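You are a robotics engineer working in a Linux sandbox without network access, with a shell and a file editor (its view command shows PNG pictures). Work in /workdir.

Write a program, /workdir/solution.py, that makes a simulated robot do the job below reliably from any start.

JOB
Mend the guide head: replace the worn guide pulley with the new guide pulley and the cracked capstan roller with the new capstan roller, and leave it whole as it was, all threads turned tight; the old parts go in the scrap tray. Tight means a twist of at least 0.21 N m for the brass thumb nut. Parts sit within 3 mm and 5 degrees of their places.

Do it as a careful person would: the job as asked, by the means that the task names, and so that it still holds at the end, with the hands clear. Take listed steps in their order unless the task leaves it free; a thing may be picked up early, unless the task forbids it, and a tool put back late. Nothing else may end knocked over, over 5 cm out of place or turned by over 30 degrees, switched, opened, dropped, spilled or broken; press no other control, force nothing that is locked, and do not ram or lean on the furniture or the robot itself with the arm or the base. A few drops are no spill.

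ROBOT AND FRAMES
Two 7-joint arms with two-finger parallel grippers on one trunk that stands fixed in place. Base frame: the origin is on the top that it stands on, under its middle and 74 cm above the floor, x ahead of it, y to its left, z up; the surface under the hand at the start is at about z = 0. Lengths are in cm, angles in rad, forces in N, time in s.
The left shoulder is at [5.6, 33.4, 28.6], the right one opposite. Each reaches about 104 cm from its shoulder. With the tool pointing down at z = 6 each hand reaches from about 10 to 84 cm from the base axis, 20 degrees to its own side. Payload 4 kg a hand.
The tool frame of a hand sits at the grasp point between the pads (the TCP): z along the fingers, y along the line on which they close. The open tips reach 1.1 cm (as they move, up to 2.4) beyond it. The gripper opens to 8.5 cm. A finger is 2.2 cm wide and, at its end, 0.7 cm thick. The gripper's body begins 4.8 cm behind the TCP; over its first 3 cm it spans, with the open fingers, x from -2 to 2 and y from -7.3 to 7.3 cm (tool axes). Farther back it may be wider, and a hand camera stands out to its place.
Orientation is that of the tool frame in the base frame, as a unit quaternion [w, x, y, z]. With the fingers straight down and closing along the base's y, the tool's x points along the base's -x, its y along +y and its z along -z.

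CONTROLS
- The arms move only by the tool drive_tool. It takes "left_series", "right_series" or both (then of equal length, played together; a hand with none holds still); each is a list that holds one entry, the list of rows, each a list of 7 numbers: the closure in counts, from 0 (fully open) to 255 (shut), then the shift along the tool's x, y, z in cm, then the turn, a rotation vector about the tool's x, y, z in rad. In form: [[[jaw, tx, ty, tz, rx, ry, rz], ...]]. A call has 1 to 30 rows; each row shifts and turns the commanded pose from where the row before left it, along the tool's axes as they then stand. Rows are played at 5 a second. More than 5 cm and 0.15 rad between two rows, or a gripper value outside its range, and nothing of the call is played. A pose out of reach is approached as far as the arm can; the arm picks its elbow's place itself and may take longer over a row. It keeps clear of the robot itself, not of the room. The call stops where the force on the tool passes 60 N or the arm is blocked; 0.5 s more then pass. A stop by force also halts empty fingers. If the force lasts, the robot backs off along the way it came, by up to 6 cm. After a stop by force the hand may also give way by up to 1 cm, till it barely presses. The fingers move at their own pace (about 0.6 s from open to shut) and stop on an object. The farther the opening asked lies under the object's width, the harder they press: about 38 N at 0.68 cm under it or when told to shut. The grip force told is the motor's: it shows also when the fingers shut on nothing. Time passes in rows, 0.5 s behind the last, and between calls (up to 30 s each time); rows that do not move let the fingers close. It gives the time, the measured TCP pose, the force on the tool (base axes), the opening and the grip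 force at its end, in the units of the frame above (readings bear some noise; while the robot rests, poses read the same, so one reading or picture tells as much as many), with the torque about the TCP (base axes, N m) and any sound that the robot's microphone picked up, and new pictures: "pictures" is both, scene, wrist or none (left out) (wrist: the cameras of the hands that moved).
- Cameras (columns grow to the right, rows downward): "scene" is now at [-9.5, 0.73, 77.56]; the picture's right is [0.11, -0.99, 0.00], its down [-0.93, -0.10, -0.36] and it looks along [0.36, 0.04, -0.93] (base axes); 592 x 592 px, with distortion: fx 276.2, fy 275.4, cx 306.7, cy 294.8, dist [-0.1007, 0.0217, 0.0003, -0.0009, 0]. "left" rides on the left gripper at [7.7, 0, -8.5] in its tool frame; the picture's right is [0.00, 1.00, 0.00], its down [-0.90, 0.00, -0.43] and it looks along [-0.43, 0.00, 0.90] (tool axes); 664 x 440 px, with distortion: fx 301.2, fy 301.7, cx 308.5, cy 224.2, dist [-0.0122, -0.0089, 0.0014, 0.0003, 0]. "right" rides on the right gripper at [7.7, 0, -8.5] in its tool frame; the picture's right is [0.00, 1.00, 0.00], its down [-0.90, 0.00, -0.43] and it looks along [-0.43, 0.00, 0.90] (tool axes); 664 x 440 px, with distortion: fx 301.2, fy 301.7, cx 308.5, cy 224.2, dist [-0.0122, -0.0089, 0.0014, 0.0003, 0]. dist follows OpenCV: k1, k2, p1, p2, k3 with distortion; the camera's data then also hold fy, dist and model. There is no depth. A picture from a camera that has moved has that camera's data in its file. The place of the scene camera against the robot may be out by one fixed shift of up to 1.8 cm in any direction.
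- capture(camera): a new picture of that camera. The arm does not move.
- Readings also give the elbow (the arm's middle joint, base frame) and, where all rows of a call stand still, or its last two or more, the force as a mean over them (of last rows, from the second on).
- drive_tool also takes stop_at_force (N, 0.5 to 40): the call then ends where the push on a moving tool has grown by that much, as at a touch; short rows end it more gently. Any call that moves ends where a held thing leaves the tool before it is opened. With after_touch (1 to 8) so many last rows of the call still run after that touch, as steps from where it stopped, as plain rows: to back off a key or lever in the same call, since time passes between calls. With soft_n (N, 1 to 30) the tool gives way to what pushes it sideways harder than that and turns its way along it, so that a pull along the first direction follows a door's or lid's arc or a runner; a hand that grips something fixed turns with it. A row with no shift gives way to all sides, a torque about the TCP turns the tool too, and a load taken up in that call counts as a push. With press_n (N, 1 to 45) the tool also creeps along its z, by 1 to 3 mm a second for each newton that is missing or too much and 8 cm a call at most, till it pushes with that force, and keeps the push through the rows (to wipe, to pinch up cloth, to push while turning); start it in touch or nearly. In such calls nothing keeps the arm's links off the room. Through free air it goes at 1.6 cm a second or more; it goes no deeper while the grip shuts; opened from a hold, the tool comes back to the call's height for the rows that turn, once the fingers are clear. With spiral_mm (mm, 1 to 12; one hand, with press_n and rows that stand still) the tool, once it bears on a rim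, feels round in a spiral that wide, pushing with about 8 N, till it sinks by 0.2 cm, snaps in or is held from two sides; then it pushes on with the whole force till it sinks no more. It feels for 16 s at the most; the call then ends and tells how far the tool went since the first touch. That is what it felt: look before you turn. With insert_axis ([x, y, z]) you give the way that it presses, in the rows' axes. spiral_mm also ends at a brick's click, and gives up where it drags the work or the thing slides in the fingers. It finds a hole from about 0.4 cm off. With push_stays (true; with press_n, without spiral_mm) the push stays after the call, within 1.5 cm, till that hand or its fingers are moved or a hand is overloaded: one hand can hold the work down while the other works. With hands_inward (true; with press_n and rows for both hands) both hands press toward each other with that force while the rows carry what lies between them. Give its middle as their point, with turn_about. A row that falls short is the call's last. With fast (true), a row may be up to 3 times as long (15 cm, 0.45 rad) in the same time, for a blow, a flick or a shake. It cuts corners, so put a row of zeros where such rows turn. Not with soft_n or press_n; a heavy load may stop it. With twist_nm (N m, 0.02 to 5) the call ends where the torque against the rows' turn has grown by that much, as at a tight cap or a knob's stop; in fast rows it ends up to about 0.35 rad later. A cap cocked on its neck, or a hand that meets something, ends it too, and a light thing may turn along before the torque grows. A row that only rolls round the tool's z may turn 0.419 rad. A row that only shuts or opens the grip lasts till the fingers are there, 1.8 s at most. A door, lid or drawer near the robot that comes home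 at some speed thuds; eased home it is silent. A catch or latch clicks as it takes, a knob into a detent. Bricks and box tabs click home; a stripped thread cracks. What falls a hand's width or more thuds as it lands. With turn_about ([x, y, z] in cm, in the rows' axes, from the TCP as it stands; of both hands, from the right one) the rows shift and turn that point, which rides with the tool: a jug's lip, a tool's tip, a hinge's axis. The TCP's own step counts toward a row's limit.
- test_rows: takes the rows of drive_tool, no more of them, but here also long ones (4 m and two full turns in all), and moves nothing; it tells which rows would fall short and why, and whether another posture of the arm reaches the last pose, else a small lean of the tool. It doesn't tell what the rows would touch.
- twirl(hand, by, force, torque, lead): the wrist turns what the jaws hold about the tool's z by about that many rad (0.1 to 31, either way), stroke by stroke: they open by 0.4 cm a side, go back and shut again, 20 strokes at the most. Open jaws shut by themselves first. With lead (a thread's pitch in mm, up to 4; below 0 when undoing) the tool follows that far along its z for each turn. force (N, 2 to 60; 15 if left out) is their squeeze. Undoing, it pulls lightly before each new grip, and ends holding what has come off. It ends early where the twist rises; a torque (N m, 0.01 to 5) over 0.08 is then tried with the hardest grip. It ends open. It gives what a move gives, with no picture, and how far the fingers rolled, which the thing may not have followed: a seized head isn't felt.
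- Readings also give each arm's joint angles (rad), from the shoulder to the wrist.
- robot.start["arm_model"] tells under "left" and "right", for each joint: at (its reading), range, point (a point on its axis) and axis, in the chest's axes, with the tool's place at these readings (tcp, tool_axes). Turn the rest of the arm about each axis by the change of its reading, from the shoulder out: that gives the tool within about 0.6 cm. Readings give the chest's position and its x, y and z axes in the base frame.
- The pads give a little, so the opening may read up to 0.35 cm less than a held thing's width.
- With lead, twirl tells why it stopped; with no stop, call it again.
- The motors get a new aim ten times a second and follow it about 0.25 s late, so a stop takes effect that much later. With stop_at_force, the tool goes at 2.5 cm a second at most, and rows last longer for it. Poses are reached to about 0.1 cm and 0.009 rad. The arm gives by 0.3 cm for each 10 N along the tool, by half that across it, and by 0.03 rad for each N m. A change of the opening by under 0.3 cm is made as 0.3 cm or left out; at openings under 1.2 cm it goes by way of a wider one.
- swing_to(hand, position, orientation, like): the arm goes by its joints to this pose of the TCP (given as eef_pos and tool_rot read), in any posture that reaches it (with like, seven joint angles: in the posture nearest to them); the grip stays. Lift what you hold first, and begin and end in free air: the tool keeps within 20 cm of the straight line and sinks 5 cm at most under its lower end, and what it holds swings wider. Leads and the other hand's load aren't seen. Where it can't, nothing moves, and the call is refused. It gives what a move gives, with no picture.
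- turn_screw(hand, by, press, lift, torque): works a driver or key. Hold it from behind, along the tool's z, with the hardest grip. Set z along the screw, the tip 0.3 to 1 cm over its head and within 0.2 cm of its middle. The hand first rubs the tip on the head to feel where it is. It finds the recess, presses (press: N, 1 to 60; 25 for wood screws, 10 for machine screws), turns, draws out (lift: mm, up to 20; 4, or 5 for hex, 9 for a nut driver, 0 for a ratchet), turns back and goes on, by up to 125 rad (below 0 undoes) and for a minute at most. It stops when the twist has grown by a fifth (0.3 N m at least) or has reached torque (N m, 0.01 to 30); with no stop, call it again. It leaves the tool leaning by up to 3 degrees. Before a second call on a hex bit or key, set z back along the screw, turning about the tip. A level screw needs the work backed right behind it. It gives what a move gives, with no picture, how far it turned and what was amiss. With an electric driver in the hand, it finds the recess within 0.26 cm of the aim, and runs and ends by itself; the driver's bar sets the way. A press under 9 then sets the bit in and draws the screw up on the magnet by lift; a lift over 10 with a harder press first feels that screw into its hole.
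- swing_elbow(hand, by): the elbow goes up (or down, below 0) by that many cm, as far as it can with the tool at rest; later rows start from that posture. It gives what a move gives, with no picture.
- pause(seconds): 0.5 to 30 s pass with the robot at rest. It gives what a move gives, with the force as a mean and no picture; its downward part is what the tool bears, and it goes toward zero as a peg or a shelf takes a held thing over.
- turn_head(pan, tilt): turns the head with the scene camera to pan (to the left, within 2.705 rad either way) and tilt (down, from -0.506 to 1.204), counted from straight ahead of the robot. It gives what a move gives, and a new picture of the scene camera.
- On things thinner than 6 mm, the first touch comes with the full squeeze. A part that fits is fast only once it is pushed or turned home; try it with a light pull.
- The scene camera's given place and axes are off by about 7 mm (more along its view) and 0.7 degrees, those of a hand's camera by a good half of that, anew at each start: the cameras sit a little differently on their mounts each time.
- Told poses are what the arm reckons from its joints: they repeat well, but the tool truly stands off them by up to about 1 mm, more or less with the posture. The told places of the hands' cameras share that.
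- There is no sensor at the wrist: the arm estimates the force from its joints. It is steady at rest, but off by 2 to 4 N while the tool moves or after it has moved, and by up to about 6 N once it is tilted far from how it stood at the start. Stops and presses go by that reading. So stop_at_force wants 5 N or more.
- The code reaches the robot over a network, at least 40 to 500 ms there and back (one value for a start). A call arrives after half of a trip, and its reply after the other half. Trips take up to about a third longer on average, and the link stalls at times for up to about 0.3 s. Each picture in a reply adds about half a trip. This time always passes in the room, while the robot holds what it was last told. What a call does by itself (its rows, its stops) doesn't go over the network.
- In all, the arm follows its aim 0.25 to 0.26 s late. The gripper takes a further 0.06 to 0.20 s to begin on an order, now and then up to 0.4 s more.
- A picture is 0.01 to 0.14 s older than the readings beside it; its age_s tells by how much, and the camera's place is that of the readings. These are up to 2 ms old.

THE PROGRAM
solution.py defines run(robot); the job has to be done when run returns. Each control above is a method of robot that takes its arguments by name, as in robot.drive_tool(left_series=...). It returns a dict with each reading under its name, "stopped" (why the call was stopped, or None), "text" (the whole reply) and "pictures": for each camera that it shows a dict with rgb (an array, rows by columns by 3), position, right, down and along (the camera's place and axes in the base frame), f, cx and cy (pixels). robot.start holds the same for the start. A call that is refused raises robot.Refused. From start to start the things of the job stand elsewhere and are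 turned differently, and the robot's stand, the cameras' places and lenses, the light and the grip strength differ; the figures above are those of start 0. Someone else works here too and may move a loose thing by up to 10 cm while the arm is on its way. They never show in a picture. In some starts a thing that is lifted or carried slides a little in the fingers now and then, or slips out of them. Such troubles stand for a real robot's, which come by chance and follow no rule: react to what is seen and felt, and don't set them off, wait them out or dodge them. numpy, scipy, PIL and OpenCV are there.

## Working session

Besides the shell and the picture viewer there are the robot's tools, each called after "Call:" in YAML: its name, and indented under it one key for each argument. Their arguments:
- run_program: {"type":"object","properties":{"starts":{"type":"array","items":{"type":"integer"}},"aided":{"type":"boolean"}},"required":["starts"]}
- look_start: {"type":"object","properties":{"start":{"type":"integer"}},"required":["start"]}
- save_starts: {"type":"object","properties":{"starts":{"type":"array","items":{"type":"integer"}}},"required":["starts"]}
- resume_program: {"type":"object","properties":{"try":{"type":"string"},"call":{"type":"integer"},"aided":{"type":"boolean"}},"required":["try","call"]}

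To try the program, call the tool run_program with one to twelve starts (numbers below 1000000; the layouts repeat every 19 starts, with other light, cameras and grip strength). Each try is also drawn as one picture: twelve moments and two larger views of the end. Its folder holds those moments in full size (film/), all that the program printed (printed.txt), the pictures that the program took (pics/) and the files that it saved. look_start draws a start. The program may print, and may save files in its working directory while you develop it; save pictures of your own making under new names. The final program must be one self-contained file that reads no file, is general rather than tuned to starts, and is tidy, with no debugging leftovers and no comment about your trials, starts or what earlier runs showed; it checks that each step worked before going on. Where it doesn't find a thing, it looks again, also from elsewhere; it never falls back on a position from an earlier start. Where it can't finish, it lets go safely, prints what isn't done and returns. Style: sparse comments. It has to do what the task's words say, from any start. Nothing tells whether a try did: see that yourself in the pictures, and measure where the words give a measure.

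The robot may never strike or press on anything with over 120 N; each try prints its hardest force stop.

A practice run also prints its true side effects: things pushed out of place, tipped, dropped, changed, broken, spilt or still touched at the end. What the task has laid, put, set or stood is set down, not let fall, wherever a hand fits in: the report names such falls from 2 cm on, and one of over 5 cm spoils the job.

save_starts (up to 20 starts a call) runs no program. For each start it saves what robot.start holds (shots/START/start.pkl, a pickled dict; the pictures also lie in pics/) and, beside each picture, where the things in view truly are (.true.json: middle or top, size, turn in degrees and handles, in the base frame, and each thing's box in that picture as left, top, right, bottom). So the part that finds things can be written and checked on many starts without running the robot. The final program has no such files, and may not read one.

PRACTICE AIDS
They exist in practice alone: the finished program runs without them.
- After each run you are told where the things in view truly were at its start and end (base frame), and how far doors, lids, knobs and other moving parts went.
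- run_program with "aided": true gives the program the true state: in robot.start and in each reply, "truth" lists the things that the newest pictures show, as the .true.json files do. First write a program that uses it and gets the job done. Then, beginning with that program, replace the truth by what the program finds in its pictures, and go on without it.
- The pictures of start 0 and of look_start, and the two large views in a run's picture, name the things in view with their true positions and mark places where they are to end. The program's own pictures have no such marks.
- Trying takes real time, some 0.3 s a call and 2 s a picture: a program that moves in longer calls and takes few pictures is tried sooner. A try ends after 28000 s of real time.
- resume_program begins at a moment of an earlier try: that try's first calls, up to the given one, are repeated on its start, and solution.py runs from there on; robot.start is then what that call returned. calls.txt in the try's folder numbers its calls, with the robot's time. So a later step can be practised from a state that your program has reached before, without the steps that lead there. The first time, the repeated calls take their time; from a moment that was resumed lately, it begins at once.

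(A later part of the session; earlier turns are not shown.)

```bash
cd /workdir; sed -n 1,480p dev/job.py
```

```text
from hand import *

ROLLER_SEAT, BAR_SEAT, NUT_SEAT = 1.2, 3.6, 4.6
PIN_TOP, STUD_TOP, THREAD = 4.3, 5.3, 0.6
PLATE_TOP, TRAY_FLOOR = 0.8, 0.4
LEAD = 0.1 / (2 * np.pi)
STROKE = 265 * DEG
TIGHT, MOST_TWIST = 0.28, 0.7
BENCH = 45.0
LEANS = np.array([0, -15, 15, -25, 30, -35, 45, 60]) * DEG

Grip = namedtuple('Grip', 'cost room hand turn lean along opening')


class Part:
    """`seat` is its place in the plate's frame, `pos` and `axes` where it lies while it is loose.
    It counts as `fallen` till it has been seen to lie flat. A nut is `raised` so far up its stud."""

    def __init__(self, name, shape, colour, seat, mounted):
        self.name, self.shape, self.colour, self.mounted = name, shape, colour, mounted
        self.seat = np.array(seat, float)
        self.pos, self.axes, self.fallen = None, np.eye(3), False
        self.misses, self.jams, self.failed_grips, self.raised = 0, 0, [], 0.0

    def may_look(self, colour):
        """Brass takes on the hue of what it mirrors."""
        return colour == self.colour or (self.shape is NUT and colour in ('orange', 'brown'))


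def box_gap(points, origin, turn, half, radius):
    """Level distance of points from a rounded box, below zero inside."""
    beyond = np.abs((points[..., :2] - origin[:2]) @ turned(up(turn))[:2, :2]) - half
    return np.linalg.norm(np.maximum(beyond, 0), axis=-1) + np.minimum(beyond.max(-1), 0) - radius


def hand_balls(opening):
    """The gripper as balls in the tool frame: x, y, z, radius."""
    tip, side = tip_reach(opening), opening / 2
    finger = [(0.6, side + 0.4, tip - 0.5, 0.6), (-0.6, side + 0.4, tip - 0.5, 0.6), (0, side + 0.9, tip - 2.5, 1.2),
              (0, side + 1.6, tip - 5, 1.5), (0, side / 2 + 3.4, -6, 2.0)]
    body = [(0, 0, -10, 4.5), (7.7, 0, -9.5, 3.5), (0, 0, -18, 5.0), (0, 0, -28, 5.0)]
    return np.array([(x, sign * y, z, r) for x, y, z, r in finger for sign in (-1, 1)] + body)


def grasp_point(shape, origin, axes, rot):
    """Where the TCP goes to take a part, with the lowest corner of the fingers just over its lowest point."""
    fingers, middle = rot[:, 2], middle_of(shape, origin, axes)
    height = origin[2] - hang_of(shape._replace(half=(0, 0)), axes) \
        + shape.grip * -fingers[2] + 1.1 * np.linalg.norm(fingers[:2])
    return middle - fingers * max((middle[2] - height) / fingers[2], shape.grip - shape.height / 2 - 0.35)


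def span_of(shape, axes, rot):
    """The opening at which fingers turned like this stop on a part."""
    return shape.height if abs(rot[:, 1] @ axes[:, 2]) > 0.7 else shape.width


def resting_leans(shape, axes):
    """For a part with these axes in the tool frame, the leans to set it down with, as (cost, lean), best first.
    It should come to lie flat; failing that, it should at least stand on its edge."""
    if shape is BAR:
        level = np.arctan(axes[2, 0] / axes[0, 0])
        return [(1.2 * abs(level), level)]
    upright, options = np.arctan2(axes[0, 2], -axes[2, 2]), []
    for lean in set(np.clip(wrap(upright + np.arange(-180, 180, 15) * DEG), LEANS.min(), LEANS.max())):
        tilt = tilt_of(tool_axes(0, lean) @ axes) / DEG
        tilt = tilt if shape is NUT else min(tilt, 180 - tilt)
        cost = tilt / 20 if tilt < 32 else 3.5 + abs(tilt - 90) / 10 if abs(tilt - 90) < 13 else 8
        options.append((cost + 1.2 * abs(lean), lean))
    return sorted(options)


class Job:
    def __init__(self, robot):
        self.robot = robot
        self.hands = [Hand(robot, side, self.room_for) for side in ('right', 'left')]
        self.hand = self.worker = self.hands[0]
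        self.plate = self.tray = self.table = None
        self.scene_fix = np.zeros(6)
        self.clutter = []
        self.nuts = [Part('brass thumb nut', NUT, 'yellow', (end * STUD_PITCH, 0, NUT_SEAT), True) for end in (1, -1)]
        self.bar = Part('bridge bar', BAR, 'blue', (0, 0, BAR_SEAT), True)
        self.worn = Part('worn guide pulley', PULLEY, 'yellow', (PIN_PITCH, 0, ROLLER_SEAT), True)
        self.sound = Part('sound guide pulley', PULLEY, 'white', (-PIN_PITCH, 0, ROLLER_SEAT), True)
        self.cracked = Part('cracked capstan roller', CAPSTAN, 'brown', (0, 0, ROLLER_SEAT), True)
        self.pulley = Part('new guide pulley', PULLEY, 'white', self.worn.seat, False)
        self.capstan = Part('new capstan roller', CAPSTAN, 'orange', self.cracked.seat, False)
        self.parts = [*self.nuts, self.bar, self.worn, self.sound, self.cracked, self.pulley, self.capstan]

    # ---- Where things are

    def seat_of(self, part):
        return placed(self.plate, part.seat)

    def pose_of(self, part):
        return (self.seat_of(part), turned(up(self.plate[2]))) if part.mounted else (part.pos, part.axes)

    def others(self, part):
        """The parts other than this one whose places are known."""
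        return [other for other in self.parts
                if other not in (part, self.hand.held) and (other.mounted or other.pos is not None)]

    def tray_gap(self, points):
        return box_gap(points, self.tray, self.tray[2], TRAY.half, TRAY.radius)

    def plate_gap(self, points):
        return box_gap(points, self.plate, self.plate[2], (11.8, 4.5), 0)

    def floor_at(self, point):
        return TRAY_FLOOR if self.tray_gap(point) < 0 else PLATE_TOP if self.plate_gap(point) < 0 else 0.0

    def room_at(self, points):
        """The level distances from all fixed obstacles and from the large ones, the leaflets, which lean away."""
        if not self.table:
            return np.inf, np.inf
        corner, cell, maps = self.table

        def read(room, xy):
            return room[tuple(np.moveaxis(np.clip(np.round((xy - corner) / cell).astype(int), 0, len(room) - 1), -1, 0))]

        xy, height = points[..., :2], points[..., 2:]
        return read(maps[0], xy), np.maximum(read(maps[1], xy), read(maps[1], xy - height * (0.5, 0)))

    def room_for(self, pos, rot):
        """The gap between an open hand and the large obstacles, which it clears at parking height."""
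        balls = hand_balls(8.5)
        return np.min(self.room_at(pos + balls[:, :3] @ rot.T)[1] - balls[:, 3]) if pos[2] < PARK - 5 else np.inf

    def on_bench(self, point):
        """Loose parts are sought only near the guide head, and off the large obstacles and the arms' feet."""
        return np.linalg.norm(point[:2] - self.plate[:2]) < BENCH and self.room_at(point)[1] > 0 \
            and all(hand.radius(point) > 7 for hand in self.hands)

    def has_room(self, pos, rot):
        """Tells whether the hand and its camera keep off the large obstacles, the mast and the other arm."""
        other = next(hand for hand in self.hands if hand is not self.hand)
        places = np.array([pos, pos + 7.7 * rot[:, 0]])
        return self.room_for(pos, rot) > 0 and min(other.radius(places)) > 16 and min(np.hypot(*places.T[:2])) > 12

    def clearance(self, points, radii, but):
        """The least gap between sets of balls and all that stands on the table."""
        gaps = [(self.plate_gap(points), PLATE_TOP), (np.abs(self.tray_gap(points)) - 0.2, TRAY.height)]
        gaps += [(box_gap(points, spot, 0, (0, 0), 2.6), 2.2) for spot in self.clutter]
        for along, radius, top in ((STUD_PITCH, 0.8, STUD_TOP), (PIN_PITCH, 0.5, PIN_TOP), (0, 0.5, PIN_TOP)):
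            gaps += [(box_gap(points, placed(self.plate, (x, 0, 0)), 0, (0, 0), radius), top) for x in {along, -along}]
        for part in self.others(but):
            origin, axes = self.pose_of(part)
            gaps.append((box_gap(points, origin, heading(axes[:, 0]), part.shape.half, part.shape.radius),
                         origin[2] + part.shape.height))
        least = np.min([np.where(points[..., 2] > top, np.hypot(np.maximum(gap, 0), points[..., 2] - top), gap)
                        for gap, top in gaps], axis=0)
        small, large = self.room_at(points)
        small = np.maximum(np.hypot(small, np.maximum(points[..., 2] - 4, 0)) - radii, -0.5)
        return np.min(np.minimum(np.minimum(least, large) - radii, small), axis=-1)

    # ---- Looking

    def use(self, hand):
        if hand is not self.hand:
            self.hand.park()
            self.hand = hand
        if self.table and not hand.fix.any():
            self.calibrate()
        return hand

    def use_nearest(self, point, reach):
        """The working hand if a point is within this reach of it, else the nearer hand."""
        near = self.worker.radius(point) < reach
        return self.use(self.worker if near else min(self.hands, key=lambda hand: hand.radius(point)))

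    def overview(self, pan=0.0, tilt=1.2):
        return View(self.robot.turn_head(pan=pan, tilt=tilt)['pictures']['scene'], self.scene_fix)

    def look_over(self, point, height=LOOK, wrist=None):
        """A hand camera's picture of a point, from as nearly above it as the arm has reach and room."""
        hand, radius = self.hand, self.hand.radius(point)
        spot = np.append(hand.shoulder + (point[:2] - hand.shoulder) * np.clip(radius, 26, 66) / radius, height)
        if wrist is None:
            wrist = np.clip(hand.wrist_for(spot, hand.attitude()[0]), -2.2, 2.2) if 22 < radius < 66 else 0.0
        yaw, lean = hand.yaw_for(spot, wrist), 0.0 if radius < 66 else 20 * DEG * np.sign(np.cos(wrist))
        if self.has_room(spot, tool_axes(yaw, lean)):
            return self.look_from(spot, yaw, lean)
        return self.look_from(*min(self.stands(point, height), default=(np.append(spot[:2], PARK), yaw),
                                   key=lambda stand: np.linalg.norm(stand[0] - spot) + abs(wrap(stand[1] - yaw))))

    def look_from(self, spot, yaw, lean=0.0):
        if not self.hand.held:
            self.hand.jaw = 0
        self.hand.travel(spot, yaw, lean)
        return self.hand.look()

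    def stands(self, point, height):
        """Places round a point, as (spot, yaw), where the hand has the reach and the room to face it."""
        hand, found = self.hand, []
        for yaw in hand.yaw_for(point, np.linspace(-2.5, 2.5, 13)):
            spots = [np.append(point[:2] - back * unit(yaw), height) for back in range(3, 20, 4)]
            found += [(spot, yaw) for spot in spots if 25 < hand.radius(spot) < 68
                      and abs(hand.wrist_for(spot, yaw)) < 2.55 and self.has_room(spot, tool_axes(yaw))][:1]
        return found

    def look_round(self, point, height):
        """Pictures of a point from three sides that lie far apart."""
        stands = self.stands(point, height)
        if len(stands) < 3:
            stands += self.stands(point, PARK)
        stands, views, yaws = stands[::1 if self.hand.wrist < 0 else -1], [], []
        while stands and len(views) < 3:
            gaps = [min([2.0] + [abs(wrap(yaw - before)) for before in yaws]) for _, yaw in stands]
            spot, yaw = stands.pop(np.argmax(gaps))
            if self.hand.reaches(self.hand.route(spot, yaw)):
                with contextlib.suppress(Trouble):
                    views.append(self.look_from(spot, yaw))
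                    yaws.append(yaw)
        if len(views) < 2:
            raise Trouble('it cannot be seen from two sides')
        return views

    def survey(self):
        """Finds the guide head, the tray and the new parts, and calibrates the working hand's camera."""
        for hand in self.hands[::-1]:
            hand.park()
        for pan, tilt in ((0.0, 1.2), (0.5, 1.1), (-0.5, 1.1), (0.0, 0.9)):
            scene = self.overview(pan, tilt)
            bars = blue_strips(scene, (30, 0), 45, NUT_SEAT, (14, 26))
            for xy, turn, _ in sorted(bars, key=lambda bar: np.linalg.norm(bar[0] - (25, 0)))[:2]:
                if self.confirm_plate(np.append(xy, turn)):
                    self.scene_fix = np.append(scene.told[1].T @ np.append(self.plate[:2] - xy, 0), np.zeros(3))
                    self.tell_pulleys_apart(self.calibrate())
                    return self.map_table(scene.adjust(self.scene_fix))
        raise Trouble('the guide head was not found')

    def confirm_plate(self, guess):
        studs = placed(guess, [nut.seat for nut in self.nuts])
        self.worker = min(self.hands, key=lambda hand: np.sum(np.maximum(np.abs(hand.radius(studs) - 45) - 24, 0)))
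        hand = self.use(self.worker)
        if abs(hand.wrist_for(guess, guess[2])) > np.pi / 2:
            guess[2] += np.pi
        for wrist in (hand.wrist_for(guess, guess[2]), 0.0, 2.0):
            self.plate = seek_plate(self.look_over(guess, 22, wrist), guess, 6)
            if self.plate is not None:
                return True
        hand.park()
        return False

    def end_view(self, end):
        """A picture of one end of the plate, taken with the hand as it is turned for its work there."""
        self.hand.travel(placed(self.plate, (end * SCREWS[-1, 0] + 2.0, 0, CLOSE)), self.plate[2])
        return self.hand.look()

    def calibrate(self):
        """Works out how the hand's camera sits, from the plate's screws seen from all round. Gives the pictures."""
        hand, sweep = self.hand, -np.sign(self.hand.wrist_for(self.plate, self.plate[2]))
        views = [self.look_over(self.plate, height, sweep * wrist)
                 for wrist, height in ((-2.2, 14), (-2.2, 22), (0.0, 21), (1.1, 16), (2.2, 22))]
        views += [self.end_view(end) for end in (1, -1) if hand is self.worker]
        sightings = [screw for view in views for screw in find_screws(view, self.plate, 1.5)]
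        if len(sightings) < 10:
            raise Trouble('too few of the plate\'s screws were seen')
        plate, fix, miss = fit_plate(sightings, self.plate, hand.fix, calibrate=True)
        if miss > 0.7:
            raise Trouble('the hand camera could not be calibrated')
        self.plate, hand.fix = plate, fix
        return [view.adjust(fix) for view in views]

    def tell_pulleys_apart(self, views):
        """The worn pulley is the yellowed one."""
        flanks = np.array([(x, y, 2.2) for x in (-0.6, 0, 0.6) for y in (-1.9, 1.9)])
        ends = [placed(self.plate, part.seat + flanks) for part in (self.worn, self.sound)]
        tones = np.sum([[np.median(warmth(view.colours(end))) for end in ends]
                        for view in views if view.sees(np.vstack(ends)).all()], axis=0)
        if tones[0] < tones[1]:
            self.worn.seat, self.sound.seat = self.sound.seat, self.worn.seat
        self.pulley.seat = self.worn.seat

    def map_table(self, scene):
        """Places the tray and the new parts, and keeps all else that isn't bare table as fixed obstacles."""
        views = (self.look_over(self.plate[:2] + offset, 30) for offset in ((0, 22), (0, -22), (-15, 0)))
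        if not any(self.seek_tray(view, self.plate, 45) for view in itertools.chain([scene], views)):
            raise Trouble('the scrap tray was not found')
        cell = 0.5
        image, points = scene.plan(self.plate, BENCH + 15, 0, cell)
        foot, middle, top = (points + (scene.eye - points) * height / scene.eye[2] for height in (0, 3, 6))
        known = (self.plate_gap(top) < 0) | (self.plate_gap(foot) < 2.5)
        known |= (self.tray_gap(foot) < 2.5) | (self.tray_gap(middle) < 2.5)
        for part in (self.pulley, self.capstan):
            part.pos = next(iter(self.hints(scene, part)), None)
            for level in (foot, middle) if part.pos is not None else ():
                known |= box_gap(level, part.pos, 0, (0, 0), part.shape.radius) < 2.5
        free = bare_table(image, np.linalg.norm(points[..., :2] - self.plate[:2], axis=-1) < 25, known)
        small, large = (ndimage.binary_opening(~free, np.ones((size, size)), border_value=1) for size in (3, 15))
        large &= points[..., 0] > self.plate[0]
        self.table = points[0, 0, :2], cell, [ndimage.distance_transform_edt(~mask) * cell for mask in (small, large)]

    def seek_tray(self, view, centre, reach):
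        """Notes the tray's pose if a picture shows it near a point."""
        image, points = view.plan(centre, reach, 2.5, 0.25)
        guesses = [] if self.tray is None else [(self.tray[:2], self.tray[2], 0)]
        for level in (0.2, 0.32, 0.45):
            guesses += patches(redness(image) > level, points, (13, 22), (9, 17))
        fits = [fit_outline([view], np.append(xy, 0), turned(up(turn)), TRAY.outline, TRAY.tone, (1, 1, 0, 0, 0, 0.1))
                for xy, turn, _ in guesses]
        self.log('tray', [(fit.origin[:2], round(heading(fit.axes[:, 0]) / DEG), round(fit.agreement, 2), fit.points) for fit in fits])
        fits = [fit for fit in fits if fit.agreement > 0.35 and fit.points > 60]
        if fits:
            best = max(fits, key=lambda fit: fit.agreement - 0.02 * np.linalg.norm(fit.origin[:2] - centre[:2]))
            self.tray = np.append(best.origin[:2], heading(best.axes[:, 0]))
        return bool(fits)

    def hints(self, view, part):
        """Where a picture shows something like a part, likeliest first."""
        shape = part.shape
        if shape is BAR:
            strips = blue_strips(view, self.plate, BENCH + 12, 1.0, (8, 28))
            strips.sort(key=lambda strip: abs(strip[2] - 23) + 0.3 * np.linalg.norm(strip[0] - self.plate[:2]))
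            return list(filter(self.on_bench, (np.append(strip[0], 0) for strip in strips)))
        image, points = view.plan(self.plate, BENCH + 4, shape.height, 0.3)
        lit = np.maximum(grey(image), 0.85)
        tone = np.minimum(lit, 1.2) - warmth(image) if part.colour == 'white' else np.minimum(brassiness(image), 0.4)
        radii, levels = ((1.4, 2.6), (1, 0)) if shape is NUT else ((1.1, shape.radius, shape.radius + 1.3), (None, 1, 0))
        scores, found = likeness(tone, radii, levels, 0.3), []
        if shape is not NUT:
            scores *= 1 + np.maximum(likeness(grey(image), (0.9, 2.1), (0, 1), 0.3), 0)
        for point, score in peaks(view, scores, points, 0.35, 60):
            colour = colour_name(view.colours(point + ring(0.5 if shape is NUT else 1.7, 0)[0]))
            around = np.log(view.colours(point + ring(shape.radius + 2.0, 0)[0]) + 0.05)
            on_table = np.mean((np.ptp(around, axis=1) < 0.1) & (grey(around) < 0.17))
            if part.may_look(colour) and not self.belongs_to_other(view, point, part, colour, 2.0):
                doubt = 0.2 * (colour != part.colour) + 0.004 * np.linalg.norm(point[:2] - self.plate[:2])
                found.append((score + on_table - doubt, point))
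        found = [np.append(point[:2], 0) for _, point in sorted(found, key=lambda entry: -entry[0])]
        return list(filter(self.on_bench, found))

    def belongs_to_other(self, view, point, part, colour, within):
        """Tells whether a known part of the colour sought or seen lies on the line of sight to a point."""
        way = (point - view.eye) / np.linalg.norm(point - view.eye)
        return any(np.linalg.norm(np.cross(middle_of(other.shape, *self.pose_of(other)) - view.eye, way)) < within
                   for other in self.others(part) if other.colour in (part.colour, colour))

    def spot(self, view, part, centre, reach):
        """Looks for a part that lies flat near a point, and notes its pose if it is there."""
        shape, found = part.shape, []
        last = [] if part.pos is None else [(part.pos.copy(), part.axes, part.colour)]
        for origin, axes, colour in sight(view, shape, centre, reach, self.floor_at(centre)) + last:
            expected = part.pos is not None and np.linalg.norm(origin[:2] - part.pos[:2]) < 1.0
            top = origin + up(shape.height)
            if not (part.may_look(colour) or expected) or self.belongs_to_other(view, top, part, colour, 1.5):
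                continue
            ray = view.eye - top
            origin += ray * (self.floor_at(origin) - origin[2]) / ray[2]
            if axes[:, 0] @ part.axes[:, 0] < 0:
                axes = axes * [-1, -1, 1]
            outline = shape.outline if len(shape.outline(view.eye - origin)) else shape.body
            fit = fit_outline([view], origin, axes, outline, shape.tone, (0.6, 0.6, 0, 0, 0, 0.05 * (shape is BAR)))
            if fit.agreement > 0.55:
                found.append(fit)
        if found:
            best = max(found, key=lambda fit: fit.agreement - 0.02 * np.linalg.norm(fit.origin[:2] - centre[:2]))
            part.pos, part.axes = best.origin, best.axes
        return bool(found)

    def study(self, part, point, reach):
        """Looks from three sides for a part that may lie anyhow near a point, and notes its pose if it is there."""
        shape = part.shape
        self.use_nearest(point, 60)
        views = self.look_round(point, 30 if shape is BAR else CLOSE + reach / 2)
        taken = np.array([middle_of(other.shape, *self.pose_of(other)) for other in self.others(part)])
        if shape is BAR:
            poses = bar_poses(views, point)
        else:
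            heaped = min(self.plate_gap(point), self.tray_gap(point)) < reach + 1
            poses = disc_poses(views, shape, point, reach, np.arange(0, 5.3 if heaped else 1.1, 0.75), taken)
        spread = (0.5, 0.5, 0.5, 0.3, 0.3, 0.1 * (shape is BAR))
        fits = [fit_outline(views, origin, axes, shape.body, shape.tone, spread, axes, (5, 3, 2))
                for origin, axes in poses]
        fits = [fit for fit in fits if fit.agreement > 0.5 and fit.points > 100 and self.has_colour(views, part, fit)
                and np.linalg.norm(taken - middle_of(shape, fit.origin, fit.axes), axis=1).min() > 1.4]
        if not fits:
            return False
        origin, axes, _, _ = max(fits, key=lambda fit: (fit.agreement - 0.35) * fit.points)
        if shape is not NUT and axes[2, 2] < 0:
            origin, axes = origin + axes[:, 2] * shape.height, axes * [1, -1, -1]
        gap = origin[2] - hang_of(shape, axes) - self.floor_at(origin)
        tilted = (abs(axes[2, 0]) > 0.03 or tilt_of(axes) > 20 * DEG) if shape is BAR else tilt_of(axes) > 8 * DEG
        part.fallen = tilted or gap > 0.4
        part.pos, part.axes = origin - up(gap if gap < 0.4 else 0), axes
        if not part.fallen:
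            part.pos[2], part.axes = self.floor_at(origin), turned(up(heading(axes[:, 0])))
        return True

    def has_colour(self, views, part, fit):
        inside = fit.origin + ring(0.7 * part.shape.radius, part.shape.height * 0.6)[0] @ fit.axes.T
        colour = colour_name(np.vstack([view.colours(inside) for view in views]))
        return part is self.bar or part.may_look(colour) or {colour, part.colour} == {'yellow', 'brown'}

    def find(self, part):
        """Looks where a loose part was last seen, then where the head camera suggests, then all over."""
        def places():
            if part.pos is not None:
                yield part.pos, 26 if part.fallen else LOOK
            self.hand.park()
            for point in self.hints(self.overview(), part)[:3]:
                yield point, LOOK
            for x, y in ((-12, 0), (-12, 20), (5, 20), (5, 0), (5, -22), (-12, -22)):
                yield self.plate + (x, y, 0), 28

        studied = []
        for point, height in places():
            try:
                self.use_nearest(point, 60 if part.fallen else 80)
                view = self.look_over(point, height)
                if not part.fallen and self.spot(view, part, point, 14):
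                    return
                hints = self.hints(view, part)
                suspects = [(hint, 3) for hint in hints if np.linalg.norm(hint[:2] - point[:2]) < 9][:2]
                suspects += [(point, 6)] * (point is part.pos) + [(hint, 3) for hint in hints[:2]]
                for suspect, reach in sorted(suspects, key=lambda entry: self.room_at(entry[0])[0] == 0):
                    if reach > 3 or all(np.linalg.norm(suspect - before) > 2 for before in studied):
                        studied.append(suspect)
                        if self.study(part, suspect, reach):
                            return
            except (Trouble, self.robot.Refused) as trouble:
                print(f'looking for the {part.name}: {trouble}')
        part.fallen = False
        raise Trouble('it was not found')

    def note_neighbours(self, part):
        near = [other for other in self.others(part) if not (other.mounted or other.fallen)
                and np.linalg.norm(other.pos - part.pos) < 12 + other.shape.half[0] + part.shape.half[0]]
        view = self.hand.look() if near else None
        for other in near:
            self.spot(view, other, other.pos, 8)

    def measure_plate(self, part):
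        """Takes the plate's pose anew from the nearest screws to a part's seat that are in sight."""
        end = np.sign(part.seat[0]) or 1
        for height in (22, 26, None):
            seen = find_screws(self.end_view(end), self.plate, 1.2)
            if len(seen) < 2 or not part.seat[0]:
                seen += find_screws(self.end_view(-end), self.plate, 1.2)
            if len({index for _, index, _ in seen}) >= 2:
                pose, _, miss = fit_plate(seen, self.plate, self.hand.fix)
                if miss < 1.0:
                    self.plate = pose
                    return
            if height:
                pose = seek_plate(self.look_over(self.plate, height), self.plate, 12)
                self.plate = self.plate if pose is None else pose
        raise Trouble('the plate could not be measured')

    def inspect(self, tilt=0.1):
        """Measures how the held part sits in the fingers; its depth is kept unless it has clearly slid."""
        hand = self.hand
        view, shape = hand.look(), hand.held.shape
        offset, axes = hand.hold

        def fit(slide, depth):
            return fit_outline([view], hand.pos + hand.rot @ (offset + slide), hand.rot @ axes, shape.outline,
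                               shape.tone, (0.4, 0.06, depth, 0.02, tilt, 0.02 * (shape is BAR)), hand.rot)

        best = fit(0, 0.25)
        for slide in ((0.5, 0, 0), (-0.5, 0, 0), (0, 0, 0.6), (1, 0, 0), (-1, 0, 0), (0, 0, 1.2)):
            if best.agreement < 0.85:
                best = max(best._replace(points=1), fit(slide, 0.25)._replace(points=0),
                           key=lambda fit: fit.agreement + 0.03 * fit.points)
        slide = hand.rot.T @ (best.origin - hand.pos) - offset
        if abs(slide[2]) < 0.15 and shape is not BAR:
            best = fit(slide * [1, 1, 0], 0)
        if best.agreement > 0.5:
            hand.hold = hand.rot.T @ (best.origin - hand.pos), hand.rot.T @ best.axes
        return best.agreement > 0.5

    def check_seated(self, part):
        hand, shape = self.use(self.worker), part.shape
        hand.jaw = 0
        self.measure_plate(part)
        seat = self.seat_of(part)
        hand.travel(np.append(seat[:2], CLOSE + 2), self.plate[2])
        fit = fit_outline([hand.look()], seat, turned(up(self.plate[2])), shape.outline, shape.tone,
                          (0.15, 0.15, 0.25, 0, 0, 0.02 * (shape is BAR)))
        self.log('  seat error', fit.origin - seat)
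```

```bash
cd /workdir; sed -n 481,992p dev/job.py
```

```text
        return fit.agreement > 0.5 and np.abs(fit.origin - seat).max() < 0.35

    # ---- Taking and setting down

    def grip(self, part, origin, axes):
        hand, shape = self.hand, part.shape
        hand.set_jaws(SHUT)
        if abs(hand.width - span_of(shape, axes, hand.rot)) > 0.3:
            raise Trouble('the fingers did not close on it')
        offset = hand.rot.T @ (origin - hand.pos)
        offset[1] -= hand.rot[:, 1] @ (middle_of(shape, origin, axes) - hand.pos)
        hand.held, hand.hold, hand.span = part, (offset, hand.rot.T @ axes), hand.width

    def release(self):
        hand, part = self.hand, self.hand.held
        offset, axes = hand.hold
        part.pos = hand.pos + hand.rot @ offset
        part.axes = turned(up(heading(hand.rot @ axes[:, 0])))
        hand.held = None
        hand.set_jaws(jaw_for(part.shape.width + 1.2))
        hand.rise()

    def bearing_of(self, part):
        """The yaw that grips of a loose part are counted from, and the turns from it that take it squarely."""
        if part is self.bar:
            return heading(part.axes[:, 0]), (0, 180)
        if abs(part.axes[2, 2]) > np.cos(12 * DEG):
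            return self.plate[2], range(-180, 180, 15)
        return heading(part.axes[:, 2]), (0, 180, 90, -90) if abs(part.axes[2, 2]) < 0.25 else (0, 180)

    def grips(self, part):
        """The ways to take a loose part, best first: with room round the fingers, and fit to lay it flat."""
        shape, options = part.shape, []
        leans, alongs = (LEANS[:5], (0, -3, 3, -6, 6)) if shape is BAR else (LEANS, (0,))
        for turn, lean, along in itertools.product(self.bearing_of(part)[1], leans, alongs):
            grip = Grip(None, None, None, turn * DEG, lean, along, None)
            point, rot, yaw = self.grasp_pose(part, grip)
            effort = 1.6 * abs(lean) + 0.002 * abs(turn) + 0.2 * abs(along) + resting_leans(shape, rot.T @ part.axes)[0][0]
            effort += 1.5 * (not part.fallen and (lean != 0 or along != 0))
            effort += sum(2.0 for where, how in part.failed_grips if np.linalg.norm(where - point) < 2
                          and abs(how[:, 1] @ rot[:, 1]) > 0.9 and how[:, 2] @ rot[:, 2] > 0.98)
            for hand, slack in itertools.product(self.hands, (2.0, 1.0)):
                if 24.3 < hand.radius(point - HAND_LENGTH * rot[:, 2]) < 70 and abs(hand.wrist_for(point, yaw)) < 2.7:
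                    opening = span_of(shape, part.axes, rot) + slack
                    balls = hand_balls(opening)
                    room = self.clearance(point + balls[:, :3] @ rot.T, balls[:, 3], part)
                    cost = effort + 2.5 * (hand is not self.worker) + 1.5 * (2 - slack) \
                        + 8 * max(0.2 - room, 0) + 2 * max(1.0 - room, 0) + 0.2 * max(2.5 - room, 0)
                    options.append(grip._replace(cost=cost, room=room, hand=hand, opening=opening))
        return sorted(options, key=lambda grip: grip.cost)

    def grasp_pose(self, part, grip):
        yaw = self.bearing_of(part)[0] + grip.turn
        rot = tool_axes(yaw, grip.lean)
        return grasp_point(part.shape, part.pos + grip.along * part.axes[:, 0], part.axes, rot), rot, yaw

    def choose_grip(self, part):
        """The best of the grips that an arm can follow all the way down."""
        for grip in [grip for grip in self.grips(part) if grip.room > -0.8][:40]:
            point, _, yaw = self.grasp_pose(part, grip)
            if grip.hand.reaches(grip.hand.route(point, yaw, grip.lean, CLOSE)):
                if grip.hand is self.hand or self.use(grip.hand).reaches(grip.hand.route(point, yaw, grip.lean, CLOSE)):
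                    return grip
        raise Trouble('no hand reaches it')

    def grasp(self, part, grip):
        """Goes down on a loose part, following it with the camera, and lifts it."""
        hand, shape = self.use(grip.hand), part.shape
        hand.jaw = jaw_for(grip.opening)

        def look_again(allowed):
            before = part.pos
            if not part.fallen and (not self.spot(hand.look(), part, before, 3)
                                    or np.linalg.norm(part.pos - before) > allowed):
                part.misses += 1
                part.fallen = part.misses % 2 == 0
                raise Trouble('it is not where it was seen')
            return self.grasp_pose(part, grip)

        point, rot, yaw = self.grasp_pose(part, grip)
        hand.travel(point + up(7), yaw, grip.lean, CLOSE)
        point, rot, yaw = look_again(1.5)
        hand.shift(point + up(5 if part.fallen else shape.height + 0.8), rot)
        point, rot, yaw = look_again(0.5)
        hand.trim()
        part.failed_grips.append((point, rot))
        if hand.feel(point, 0.4, 8) and hand.feel(point, 0.3, 8):
            if not part.fallen or hand.pos[2] > point[2] + 1.0:
                raise Trouble('the fingers met something on the way down')
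            hand.shift(hand.pos + up(0.2))
        look_again(0.4)
        self.grip(part, part.pos, part.axes)
        if part.fallen and hand.feel(hand.aim + up(3), 0.4, 12):
            self.release()
            raise Trouble('it is wedged')
        part.failed_grips = []
        hand.rise()

    def is_back(self, part):
        """Notes whether a part that was taken for loose sits on a stud or on its seat."""
        for mate in self.nuts if part.shape is NUT else [part]:
            gap = part.pos - self.seat_of(mate)
            if not mate.mounted and np.all(np.abs(gap) < (0.5, 0.5, 0.9)) and part.axes[2, 2] > 0.9:
                part.seat, mate.seat = mate.seat, part.seat
                if part.shape is NUT or self.check_seated(part):
                    part.mounted, part.fallen, part.raised = True, False, np.clip(gap[2], 0, THREAD)
                    return True
        return False

    def pick_up(self, part):
        """Takes a part that has just been found, the right way up; one that lies otherwise is first laid flat."""
        for _ in range(5):
            if self.is_back(part):
                raise Trouble('it has slid back onto the guide head')
            self.note_neighbours(part)
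            self.grasp(part, self.choose_grip(part))
            if not part.fallen:
                return
            self.put_aside()
            self.find(part)
        raise Trouble('it could not be laid flat')

    def lift_off(self, part, lean=0.0):
        """Takes a roller or the bar off the guide head."""
        hand = self.use(self.worker)
        hand.jaw = jaw_for(part.shape.width + 1.8)
        self.measure_plate(part)
        seat, axes = self.pose_of(part)
        point = grasp_point(part.shape, seat, axes, tool_axes(self.plate[2], lean))
        self.descend_to(point, self.plate[2], lean, part.shape.height + 0.8)
        self.grip(part, seat, axes)
        top = hand.aim + up((STUD_TOP if part is self.bar else PIN_TOP) - seat[2] + 0.4)
        part.mounted = False
        if hand.feel(top, 0.4, 10) and hand.feel(top, 0.3, 12):
            hand.feel(point)
            self.release()
            part.mounted = True
            raise Trouble('it does not come off')
        hand.rise()

    def descend_to(self, point, yaw, lean, clear):
        hand = self.hand
        hand.travel(point + up(clear + 0.8), yaw, lean)
        hand.shift(point + up(clear), tool_axes(yaw, lean))
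        hand.trim()
        if hand.feel(point, 0.4, 8) and hand.feel(point, 0.3, 8):
            raise Trouble('the fingers met something on the way down')

    def free_spots(self, part, leans):
        """Places on the table for the held part, as (spot, yaw, lean), best first.
        The working hand has to be able to take it there again from straight above."""
        shape, hand, options = part.shape, self.hand, []
        spots = grid(self.plate, 33, 0, 1.5).reshape(-1, 3)
        spots = spots[np.linalg.norm(spots[:, :2] - self.plate[:2], axis=1) < BENCH - 12]
        spots = spots[(np.abs(self.worker.radius(spots) - 47) < 17) & (self.tray_gap(spots) > 0) & (spots[:, 0] > 12)
                      & np.all([arm.radius(spots) > 21 for arm in self.hands], axis=0)]
        balls, points = hand_balls(shape.width + 2), spots + up(shape.grip)
        body = np.array([(x, 0, shape.grip - 0.5, shape.radius) for x in np.linspace(-1, 1, 9) * shape.half[0]])
        for (effort, lean), turn in itertools.product(leans, range(-180, 180, 30)):
            yaw = self.plate[2] + turn * DEG
            upright, rot = tool_axes(yaw), tool_axes(yaw, lean)
            room = np.min([self.clearance(points[:, None] + shown[:, :3] @ axes.T, shown[:, 3], part)
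                           for shown, axes in ((body, upright), (balls, upright), (balls, rot))], axis=0)
            cost = effort + 0.04 * np.linalg.norm(spots[:, :2] - hand.pos[:2], axis=1) + 0.005 * abs(turn) \
                + 2 * np.maximum(1.5 - room, 0) + 0.4 * np.maximum(4 - room, 0)
            cost += 10 * (np.abs(hand.radius(points - HAND_LENGTH * rot[:, 2]) - 46) > 20)
            cost += [10 * (abs(hand.wrist_for(spot, yaw)) > 2.4) for spot in spots]
            options.append((cost.min(), spots[np.argmin(cost)], yaw, lean))
        return [option[1:] for option in sorted(options, key=lambda option: option[0])]

    def put_aside(self):
        hand, part = self.hand, self.hand.held
        for spot, yaw, lean in self.free_spots(part, resting_leans(part.shape, hand.hold[1])[:3])[:20]:
            if hand.reaches(hand.route(spot - tool_axes(yaw, lean) @ hand.hold[0], yaw, lean)):
                return self.set_down(spot, yaw, lean)
        raise Trouble('there is no place for it within reach')

    def set_down(self, spot, yaw, lean):
        """Lowers the held part till it rests at a spot, lets go, and looks that it lies there."""
        hand, part, shape = self.hand, self.hand.held, self.hand.held.shape
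        rot, height = tool_axes(yaw, lean), CARRY + (3 if part.fallen else 0)
        hand.travel(np.append((spot - rot @ hand.hold[0])[:2], height), yaw, lean, height)
        if not part.fallen:
            self.inspect()
        elif part is self.bar and hand.span < 1.5:
            rot = rot @ turned([38 * DEG, 0, 0])
            hand.shift(hand.aim, rot)
        offset, axes = hand.hold
        rest = spot - rot @ offset + up(hang_of(shape, rot @ axes))
        rest[2] = max(rest[2], spot[2] + tip_reach(hand.span) * np.cos(lean) + 1.1 * abs(np.sin(lean)))
        hand.trim()
        if hand.feel(rest + up(1.0), 0.5, 8) and hand.feel(rest + up(1.0), 0.2) and hand.pos[2] > rest[2] + 1.4:
            self.clutter.append(spot[:2])
            raise Trouble('something lies where it was to go')
        hand.feel(rest - up(0.6 if part.fallen else 0.2))
        self.release()
        part.pos[2] = spot[2]
        hand.jaw = 0
        hand.rise(CLOSE + (6 if part is self.bar else 1))
        part.fallen = part.fallen or not self.spot(hand.look(), part, part.pos, 3)

    def take(self, part, lean=0.0):
        if self.hand.held is part:
            return
        if not part.mounted:
            self.find(part)
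            self.pick_up(part)
        elif part.shape is NUT:
            self.unscrew(part)
        else:
            self.lift_off(part, lean)

    def can_work(self):
        hand = self.hand
        return hand is self.worker and not (hand.held and (hand.held.fallen or abs(hand.attitude()[1]) > 10 * DEG))

    def bring_over(self, part, height, yaw):
        """Brings a part, held squarely and level, to just over a height on its seat's axis.
        After it has jammed twice, it is aimed a little to each side in turn. Gives the TCP's height over its foot."""
        if self.hand.held and not self.can_work():
            self.put_aside()
        hand, shape, fell = self.use(self.worker), part.shape, part.fallen
        self.measure_plate(part)
        for attempt in range(4):
            self.take(part)
            if self.can_work():
                if fell:
                    self.measure_plate(part)
                hand.travel(np.append(self.seat_of(part)[:2], CARRY + 0.5), yaw)
                # A glint on a nut's rim can look like a tilt, so a nut that was taken anew counts as level.
                seen = self.inspect(0 if shape is NUT and attempt else 0.1)
                offset, axes = hand.hold
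                rot = tool_axes(yaw)
                rot = turned(np.cross(rot @ axes[:, 2], up(1))) @ rot
                askew = abs(offset[0]), abs(offset[2] - shape.grip), tilt_of(tool_axes(yaw) @ axes) / DEG
                if (seen or attempt) and all(np.less(askew, (0.7, 0.6, 2.5) if shape is NUT else (1.0, 0.6, 9))):
                    break
            self.put_aside()
        else:
            raise Trouble('it does not sit squarely in the fingers')
        if shape is BAR:
            rot = turned(up(wrap(2 * (self.plate[2] - heading(rot @ axes[:, 0]))) / 2)) @ rot
        aside = 0.12 * unit(part.jams * 100 * DEG) * (part.jams > 1)
        point = np.append(self.seat_of(part)[:2] + aside, height) - rot @ offset
        for above in (1.8, 1.2, 0.8, 0.4):
            hand.shift(point + up(above), rot)
        return point[2] - height

    # ---- The thumb nuts

    def rewind(self, point, stroke):
        """Opens the jaws round a nut and rolls the wrist back for the next stroke."""
        hand = self.hand
        hand.held = None
        hand.jaw = jaw_for(NUT.width + 1.1)
        if hand.drive(hand.still() + hand.roll(-stroke / 2 - hand.sense * hand.wrist)):
            raise Trouble('the wrist was stopped')
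        hand.trim(0.7)
        hand.follow(hand.line(point, tool_axes(hand.attitude()[0])))

    def is_caught(self):
        """Lifts the held nut bit by bit: if the thread holds it, the guide head's weight comes to bear."""
        hand, start = self.hand, self.hand.aim.copy()
        for lift in (0.2, 0.4, 0.7, 1.1, 1.6, 2.2):
            hand.drive(hand.rows(hand.line(start + up(lift), step=0.2)) + hand.still(3))
            self.log('pull', lift, hand.force[2], hand.pos[2] - start[2])
            if hand.force[2] < -7:
                hand.follow(hand.line(start, step=0.2))
                return True
        return False

    def unscrew(self, nut):
        hand = self.use(self.worker)
        hand.jaw = jaw_for(NUT.width + 1.8)
        self.measure_plate(nut)
        seat = self.seat_of(nut)
        self.descend_to(seat + up(NUT.grip + nut.raised), hand.yaw_for(seat, -hand.sense * STROKE / 2), 0.0, 2.3)
        for _ in range(14):
            hand.jaw = SHUT
            if hand.drive(hand.still() + hand.roll(STROKE, STROKE * LEAD)) or abs(hand.width - NUT.width) > 0.3:
                if hand.width < NUT.width - 1.3:
                    nut.mounted, nut.fallen, nut.pos = False, True, seat
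                raise Trouble('the fingers lost the nut')
            self.log('undo', nut.raised, hand.pos - seat, hand.width, hand.force, hand.wrist)
            if nut.raised + STROKE * LEAD > THREAD + 0.04:
                hand.held, hand.hold, hand.span = nut, (up(NUT.grip), hand.rot.T), hand.width
                nut.mounted = False
                if not self.is_caught():
                    return hand.rise()
                nut.mounted = True
            nut.raised = min(nut.raised + STROKE * LEAD, THREAD)
            self.rewind(seat + up(NUT.grip + nut.raised), STROKE)
        raise Trouble('it does not come off its stud')

    def start_thread(self, nut):
        """Sets the nut on its stud and turns it, pressing lightly, till the thread holds it."""
        hand = self.worker
        height = self.bring_over(nut, STUD_TOP, hand.yaw_for(self.seat_of(nut), hand.sense * STROKE / 2))
        seat = self.seat_of(nut)
        touched = hand.feel(np.append(hand.aim[:2], NUT_SEAT + THREAD + height - 0.5), 0.12)
        self.log('touch', touched, hand.pos[2] - height, hand.pos + hand.rot @ hand.hold[0] - seat, hand.force)
        if not touched:
            raise Trouble('it did not meet its stud')
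        hand.follow(hand.line(hand.aim - up(0.22)))
        self.log('press', hand.pos[2] - height, hand.force)
        hand.follow(hand.orbit(-STROKE, hand.aim + hand.aim_rot @ hand.hold[0], -STROKE * LEAD))
        self.log('first', hand.pos[2] - height, hand.pos + hand.rot @ hand.hold[0] - seat, hand.force, hand.reply['right_elbow'])
        hand.trim(1.0)
        if not self.is_caught():
            nut.jams += 1
            raise Trouble('the thread did not catch')
        hand.held, nut.mounted, nut.raised = None, True, THREAD - STROKE * LEAD

    def regrip(self, nut, stroke):
        self.rewind(self.seat_of(nut) + up(NUT.grip + 0.1), -stroke)
        self.hand.set_jaws(SHUT)
        if abs(self.hand.width - NUT.width) > 0.3:
            raise Trouble('the fingers lost the nut')

    def spin_down(self, nut):
        while nut.raised > STROKE * LEAD:
            self.regrip(nut, STROKE)
            if self.hand.drive(self.hand.roll(-STROKE, -STROKE * LEAD)):
                raise Trouble('the wrist was stopped')
            nut.raised -= STROKE * LEAD
            self.log('spin', self.hand.pos - self.seat_of(nut), self.hand.force, self.hand.reply['right_elbow'], self.hand.reply['right_grip_force'])

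    def tighten(self, nut):
        """Turns on till stroke after stroke is stopped by the twist. Each follows through only a little:
        the pads slip before the thread comes to harm, but a long roll could drag the guide head round."""
        hand, firm = self.hand, []
        for _ in range(12):
            self.regrip(nut, 110 * DEG)
            yaw = hand.attitude()[0]
            firm.append(bool(hand.drive(hand.roll(-80 * DEG, per_row=0.1), twist_nm=TIGHT)))
            self.log('test', wrap(yaw - hand.attitude()[0]) / DEG, hand.pos - self.seat_of(nut), hand.moment[2], firm[-1])
            if firm[-1]:
                hand.drive(hand.roll(-30 * DEG, per_row=0.1), twist_nm=MOST_TWIST)
                self.log('  on to', wrap(yaw - hand.attitude()[0]) / DEG, hand.moment[2])
            if sum(firm[-5:]) >= 4:
                hand.set_jaws(jaw_for(NUT.width + 1.4))
                return hand.rise()
        raise Trouble('it does not come tight')

    # ---- The steps of the job

    def set_aside(self, part):
        if not part.mounted and not self.hand.held:
            self.find(part)
            ends = part.pos + np.outer((-1, 0, 1), part.axes[:, 0]) * part.shape.half[0]
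            if not part.fallen and min(*self.plate_gap(ends), *self.tray_gap(ends)) > part.shape.radius + 1:
                return
            self.pick_up(part)
        self.take(part)
        self.put_aside()
        if part.fallen:
            raise Trouble('it is not seen where it was put')

    def plan_scrap(self, part):
        """A free place in the tray, with the yaw and the least lean that reach it."""
        hand = self.hand
        spots = placed(self.tray, [(x, y, TRAY_FLOOR) for x in (-2.7, 2.7) for y in (-2.2, 2.2)])
        others = [other.pos for other in self.others(part) if not other.mounted and self.tray_gap(other.pos) < 0]
        spot = max(spots, key=lambda spot: min((np.linalg.norm(spot - pos) for pos in others), default=-hand.radius(spot)))
        yaw = min((self.tray[2] + turn for turn in (-np.pi / 2, np.pi / 2)), key=lambda yaw: abs(hand.wrist_for(spot, yaw)))
        for lean in np.array([0, 12, -12, 22, -22, 30, -30]) * DEG:
            rot = tool_axes(yaw, lean)
            point = grasp_point(part.shape, spot, np.eye(3), rot)
            if 26 < hand.radius(point - HAND_LENGTH * rot[:, 2]) < 69 and hand.reaches(hand.route(point, yaw, lean)):
                return spot, yaw, lean
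        raise Trouble('the tray is out of reach')

    def locate_tray(self):
        if not any(self.seek_tray(self.look_over(self.tray, height), self.tray, 24) for height in (LOOK + 2, 30)):
            raise Trouble('the scrap tray was not found')

    def in_tray(self, part):
        middle = middle_of(part.shape, part.pos, part.axes)
        return self.tray_gap(middle) < -1.0 and middle[2] < TRAY.height + 1

    def scrap(self, part):
        if not self.hand.held:
            self.use(self.worker)
        self.locate_tray()
        if not part.mounted and not self.hand.held:
            self.find(part)
            if self.in_tray(part) and (part.fallen or max((grip.room for grip in self.grips(part)), default=0) < 0.4):
                return
            self.pick_up(part)
        self.take(part, self.plan_scrap(part)[2] if part.mounted else 0.0)
        self.set_down(*self.plan_scrap(part))
        if part.fallen:
            self.find(part)
        self.locate_tray()
        if not self.in_tray(part):
            raise Trouble('it does not lie in the tray')

    def mount(self, part):
        """Slides a roller onto its pin, or the bar onto the studs."""
        if part.mounted:
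            return
        mouth = STUD_TOP if part is self.bar else PIN_TOP
        height = self.bring_over(part, mouth, self.plate[2])
        hand, seat = self.hand, self.seat_of(part)
        self.log('hover', hand.pos + hand.rot @ hand.hold[0] - seat)

        def push(force):
            hand.feel(np.append(hand.aim[:2], seat[2] + height - 0.5), force=force)
            self.log('push', hand.pos[2] - height - seat[2], hand.force, hand.reply['stopped'])
            return hand.pos[2] - height - seat[2]

        left = push(6)
        if left > mouth - seat[2] - 0.4 and part is not self.bar:
            hand.drive(hand.still(3), press_n=8, spiral_mm=4)
            left = hand.pos[2] - height - seat[2]
        if 0.25 < left < mouth - seat[2] - 0.4:
            push(12)
        self.inspect()
        offset, axes = hand.hold
        self.log('seated', hand.pos + hand.rot @ offset - seat, tilt_of(hand.rot @ axes) / DEG)
        if abs((hand.pos + hand.rot @ offset)[2] - seat[2]) > 0.35 \
                or tilt_of(hand.rot @ axes) > (2 if part is self.bar else 5) * DEG:
            part.jams += 1
            raise Trouble('it did not go home')
        self.release()
        part.mounted = self.check_seated(part)
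        part.fallen = not part.mounted
        if part.fallen:
            raise Trouble('it is not seen on its seat')

    def screw_on(self, nut):
        if not (nut.mounted and nut.raised < 0.2 and self.check_seated(nut)):
            self.start_thread(nut)
            self.spin_down(nut)
        self.tighten(nut)
        if not self.check_seated(nut):
            raise Trouble('it is not seen on its seat')

    def verify(self):
        self.use(self.worker)
        self.locate_tray()
        for part in (self.worn, self.cracked):
            self.find(part)
            if not self.in_tray(part):
                self.scrap(part)
        if not self.check_seated(self.bar):
            raise Trouble('the guide head does not look whole')

    def recover(self):
        """Brings the hand up, with its part if it still has it."""
        hand, part = self.hand, self.hand.held
        if part and hand.width < hand.span - 0.6:
            part.pos, part.fallen, hand.held = np.append(hand.pos[:2], 0), True, None
        if not hand.held:
            hand.set_jaws(min(hand.jaw, jaw_for(hand.width + 1.2)))
        if hand.stuck:
            hand.work_free()
            if hand.held:
                self.put_aside()
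                hand.untwist()
        hand.rise()

    def persist(self, step, *parts, tries=8):
        for attempt in range(tries):
            try:
                if attempt:
                    self.recover()
                return step(*parts)
            except (Trouble, self.robot.Refused) as trouble:
                print(f'{step.__name__} {" ".join(part.name for part in parts)}: {trouble}')
        raise Trouble('it kept going wrong')

    def log(self, *what):
        pass

    def steps(self):
        return [('find the guide head, the tray and the new parts', self.survey),
                *[('take off a thumb nut', self.set_aside, nut) for nut in self.nuts],
                ('take off the bridge bar', self.set_aside, self.bar),
                ('scrap the worn guide pulley', self.scrap, self.worn),
                ('fit the new guide pulley', self.mount, self.pulley),
                ('scrap the cracked capstan roller', self.scrap, self.cracked),
                ('fit the new capstan roller', self.mount, self.capstan),
                ('refit the bridge bar', self.mount, self.bar),
                *[('screw a thumb nut tight', self.screw_on, nut) for nut in self.nuts],
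                ('check the finished work', self.verify)]

    def withdraw(self):
        self.recover()
        if self.hand.held:
            self.put_aside()
        self.hand.park()

    def run(self):
        todo = self.steps()
        try:
            while todo:
                self.log('STEP', todo[0][0])
                self.persist(*todo[0][1:])
                todo.pop(0)
        except Trouble:
            print('Not done: ' + '; '.join(step[0] for step in todo))
        try:
            self.persist(self.withdraw, tries=3)
        except Trouble:
            print('The hand could not be withdrawn.')
        if not todo:
            print('The guide head is mended.')


def run(robot):
    Job(robot).run()
```

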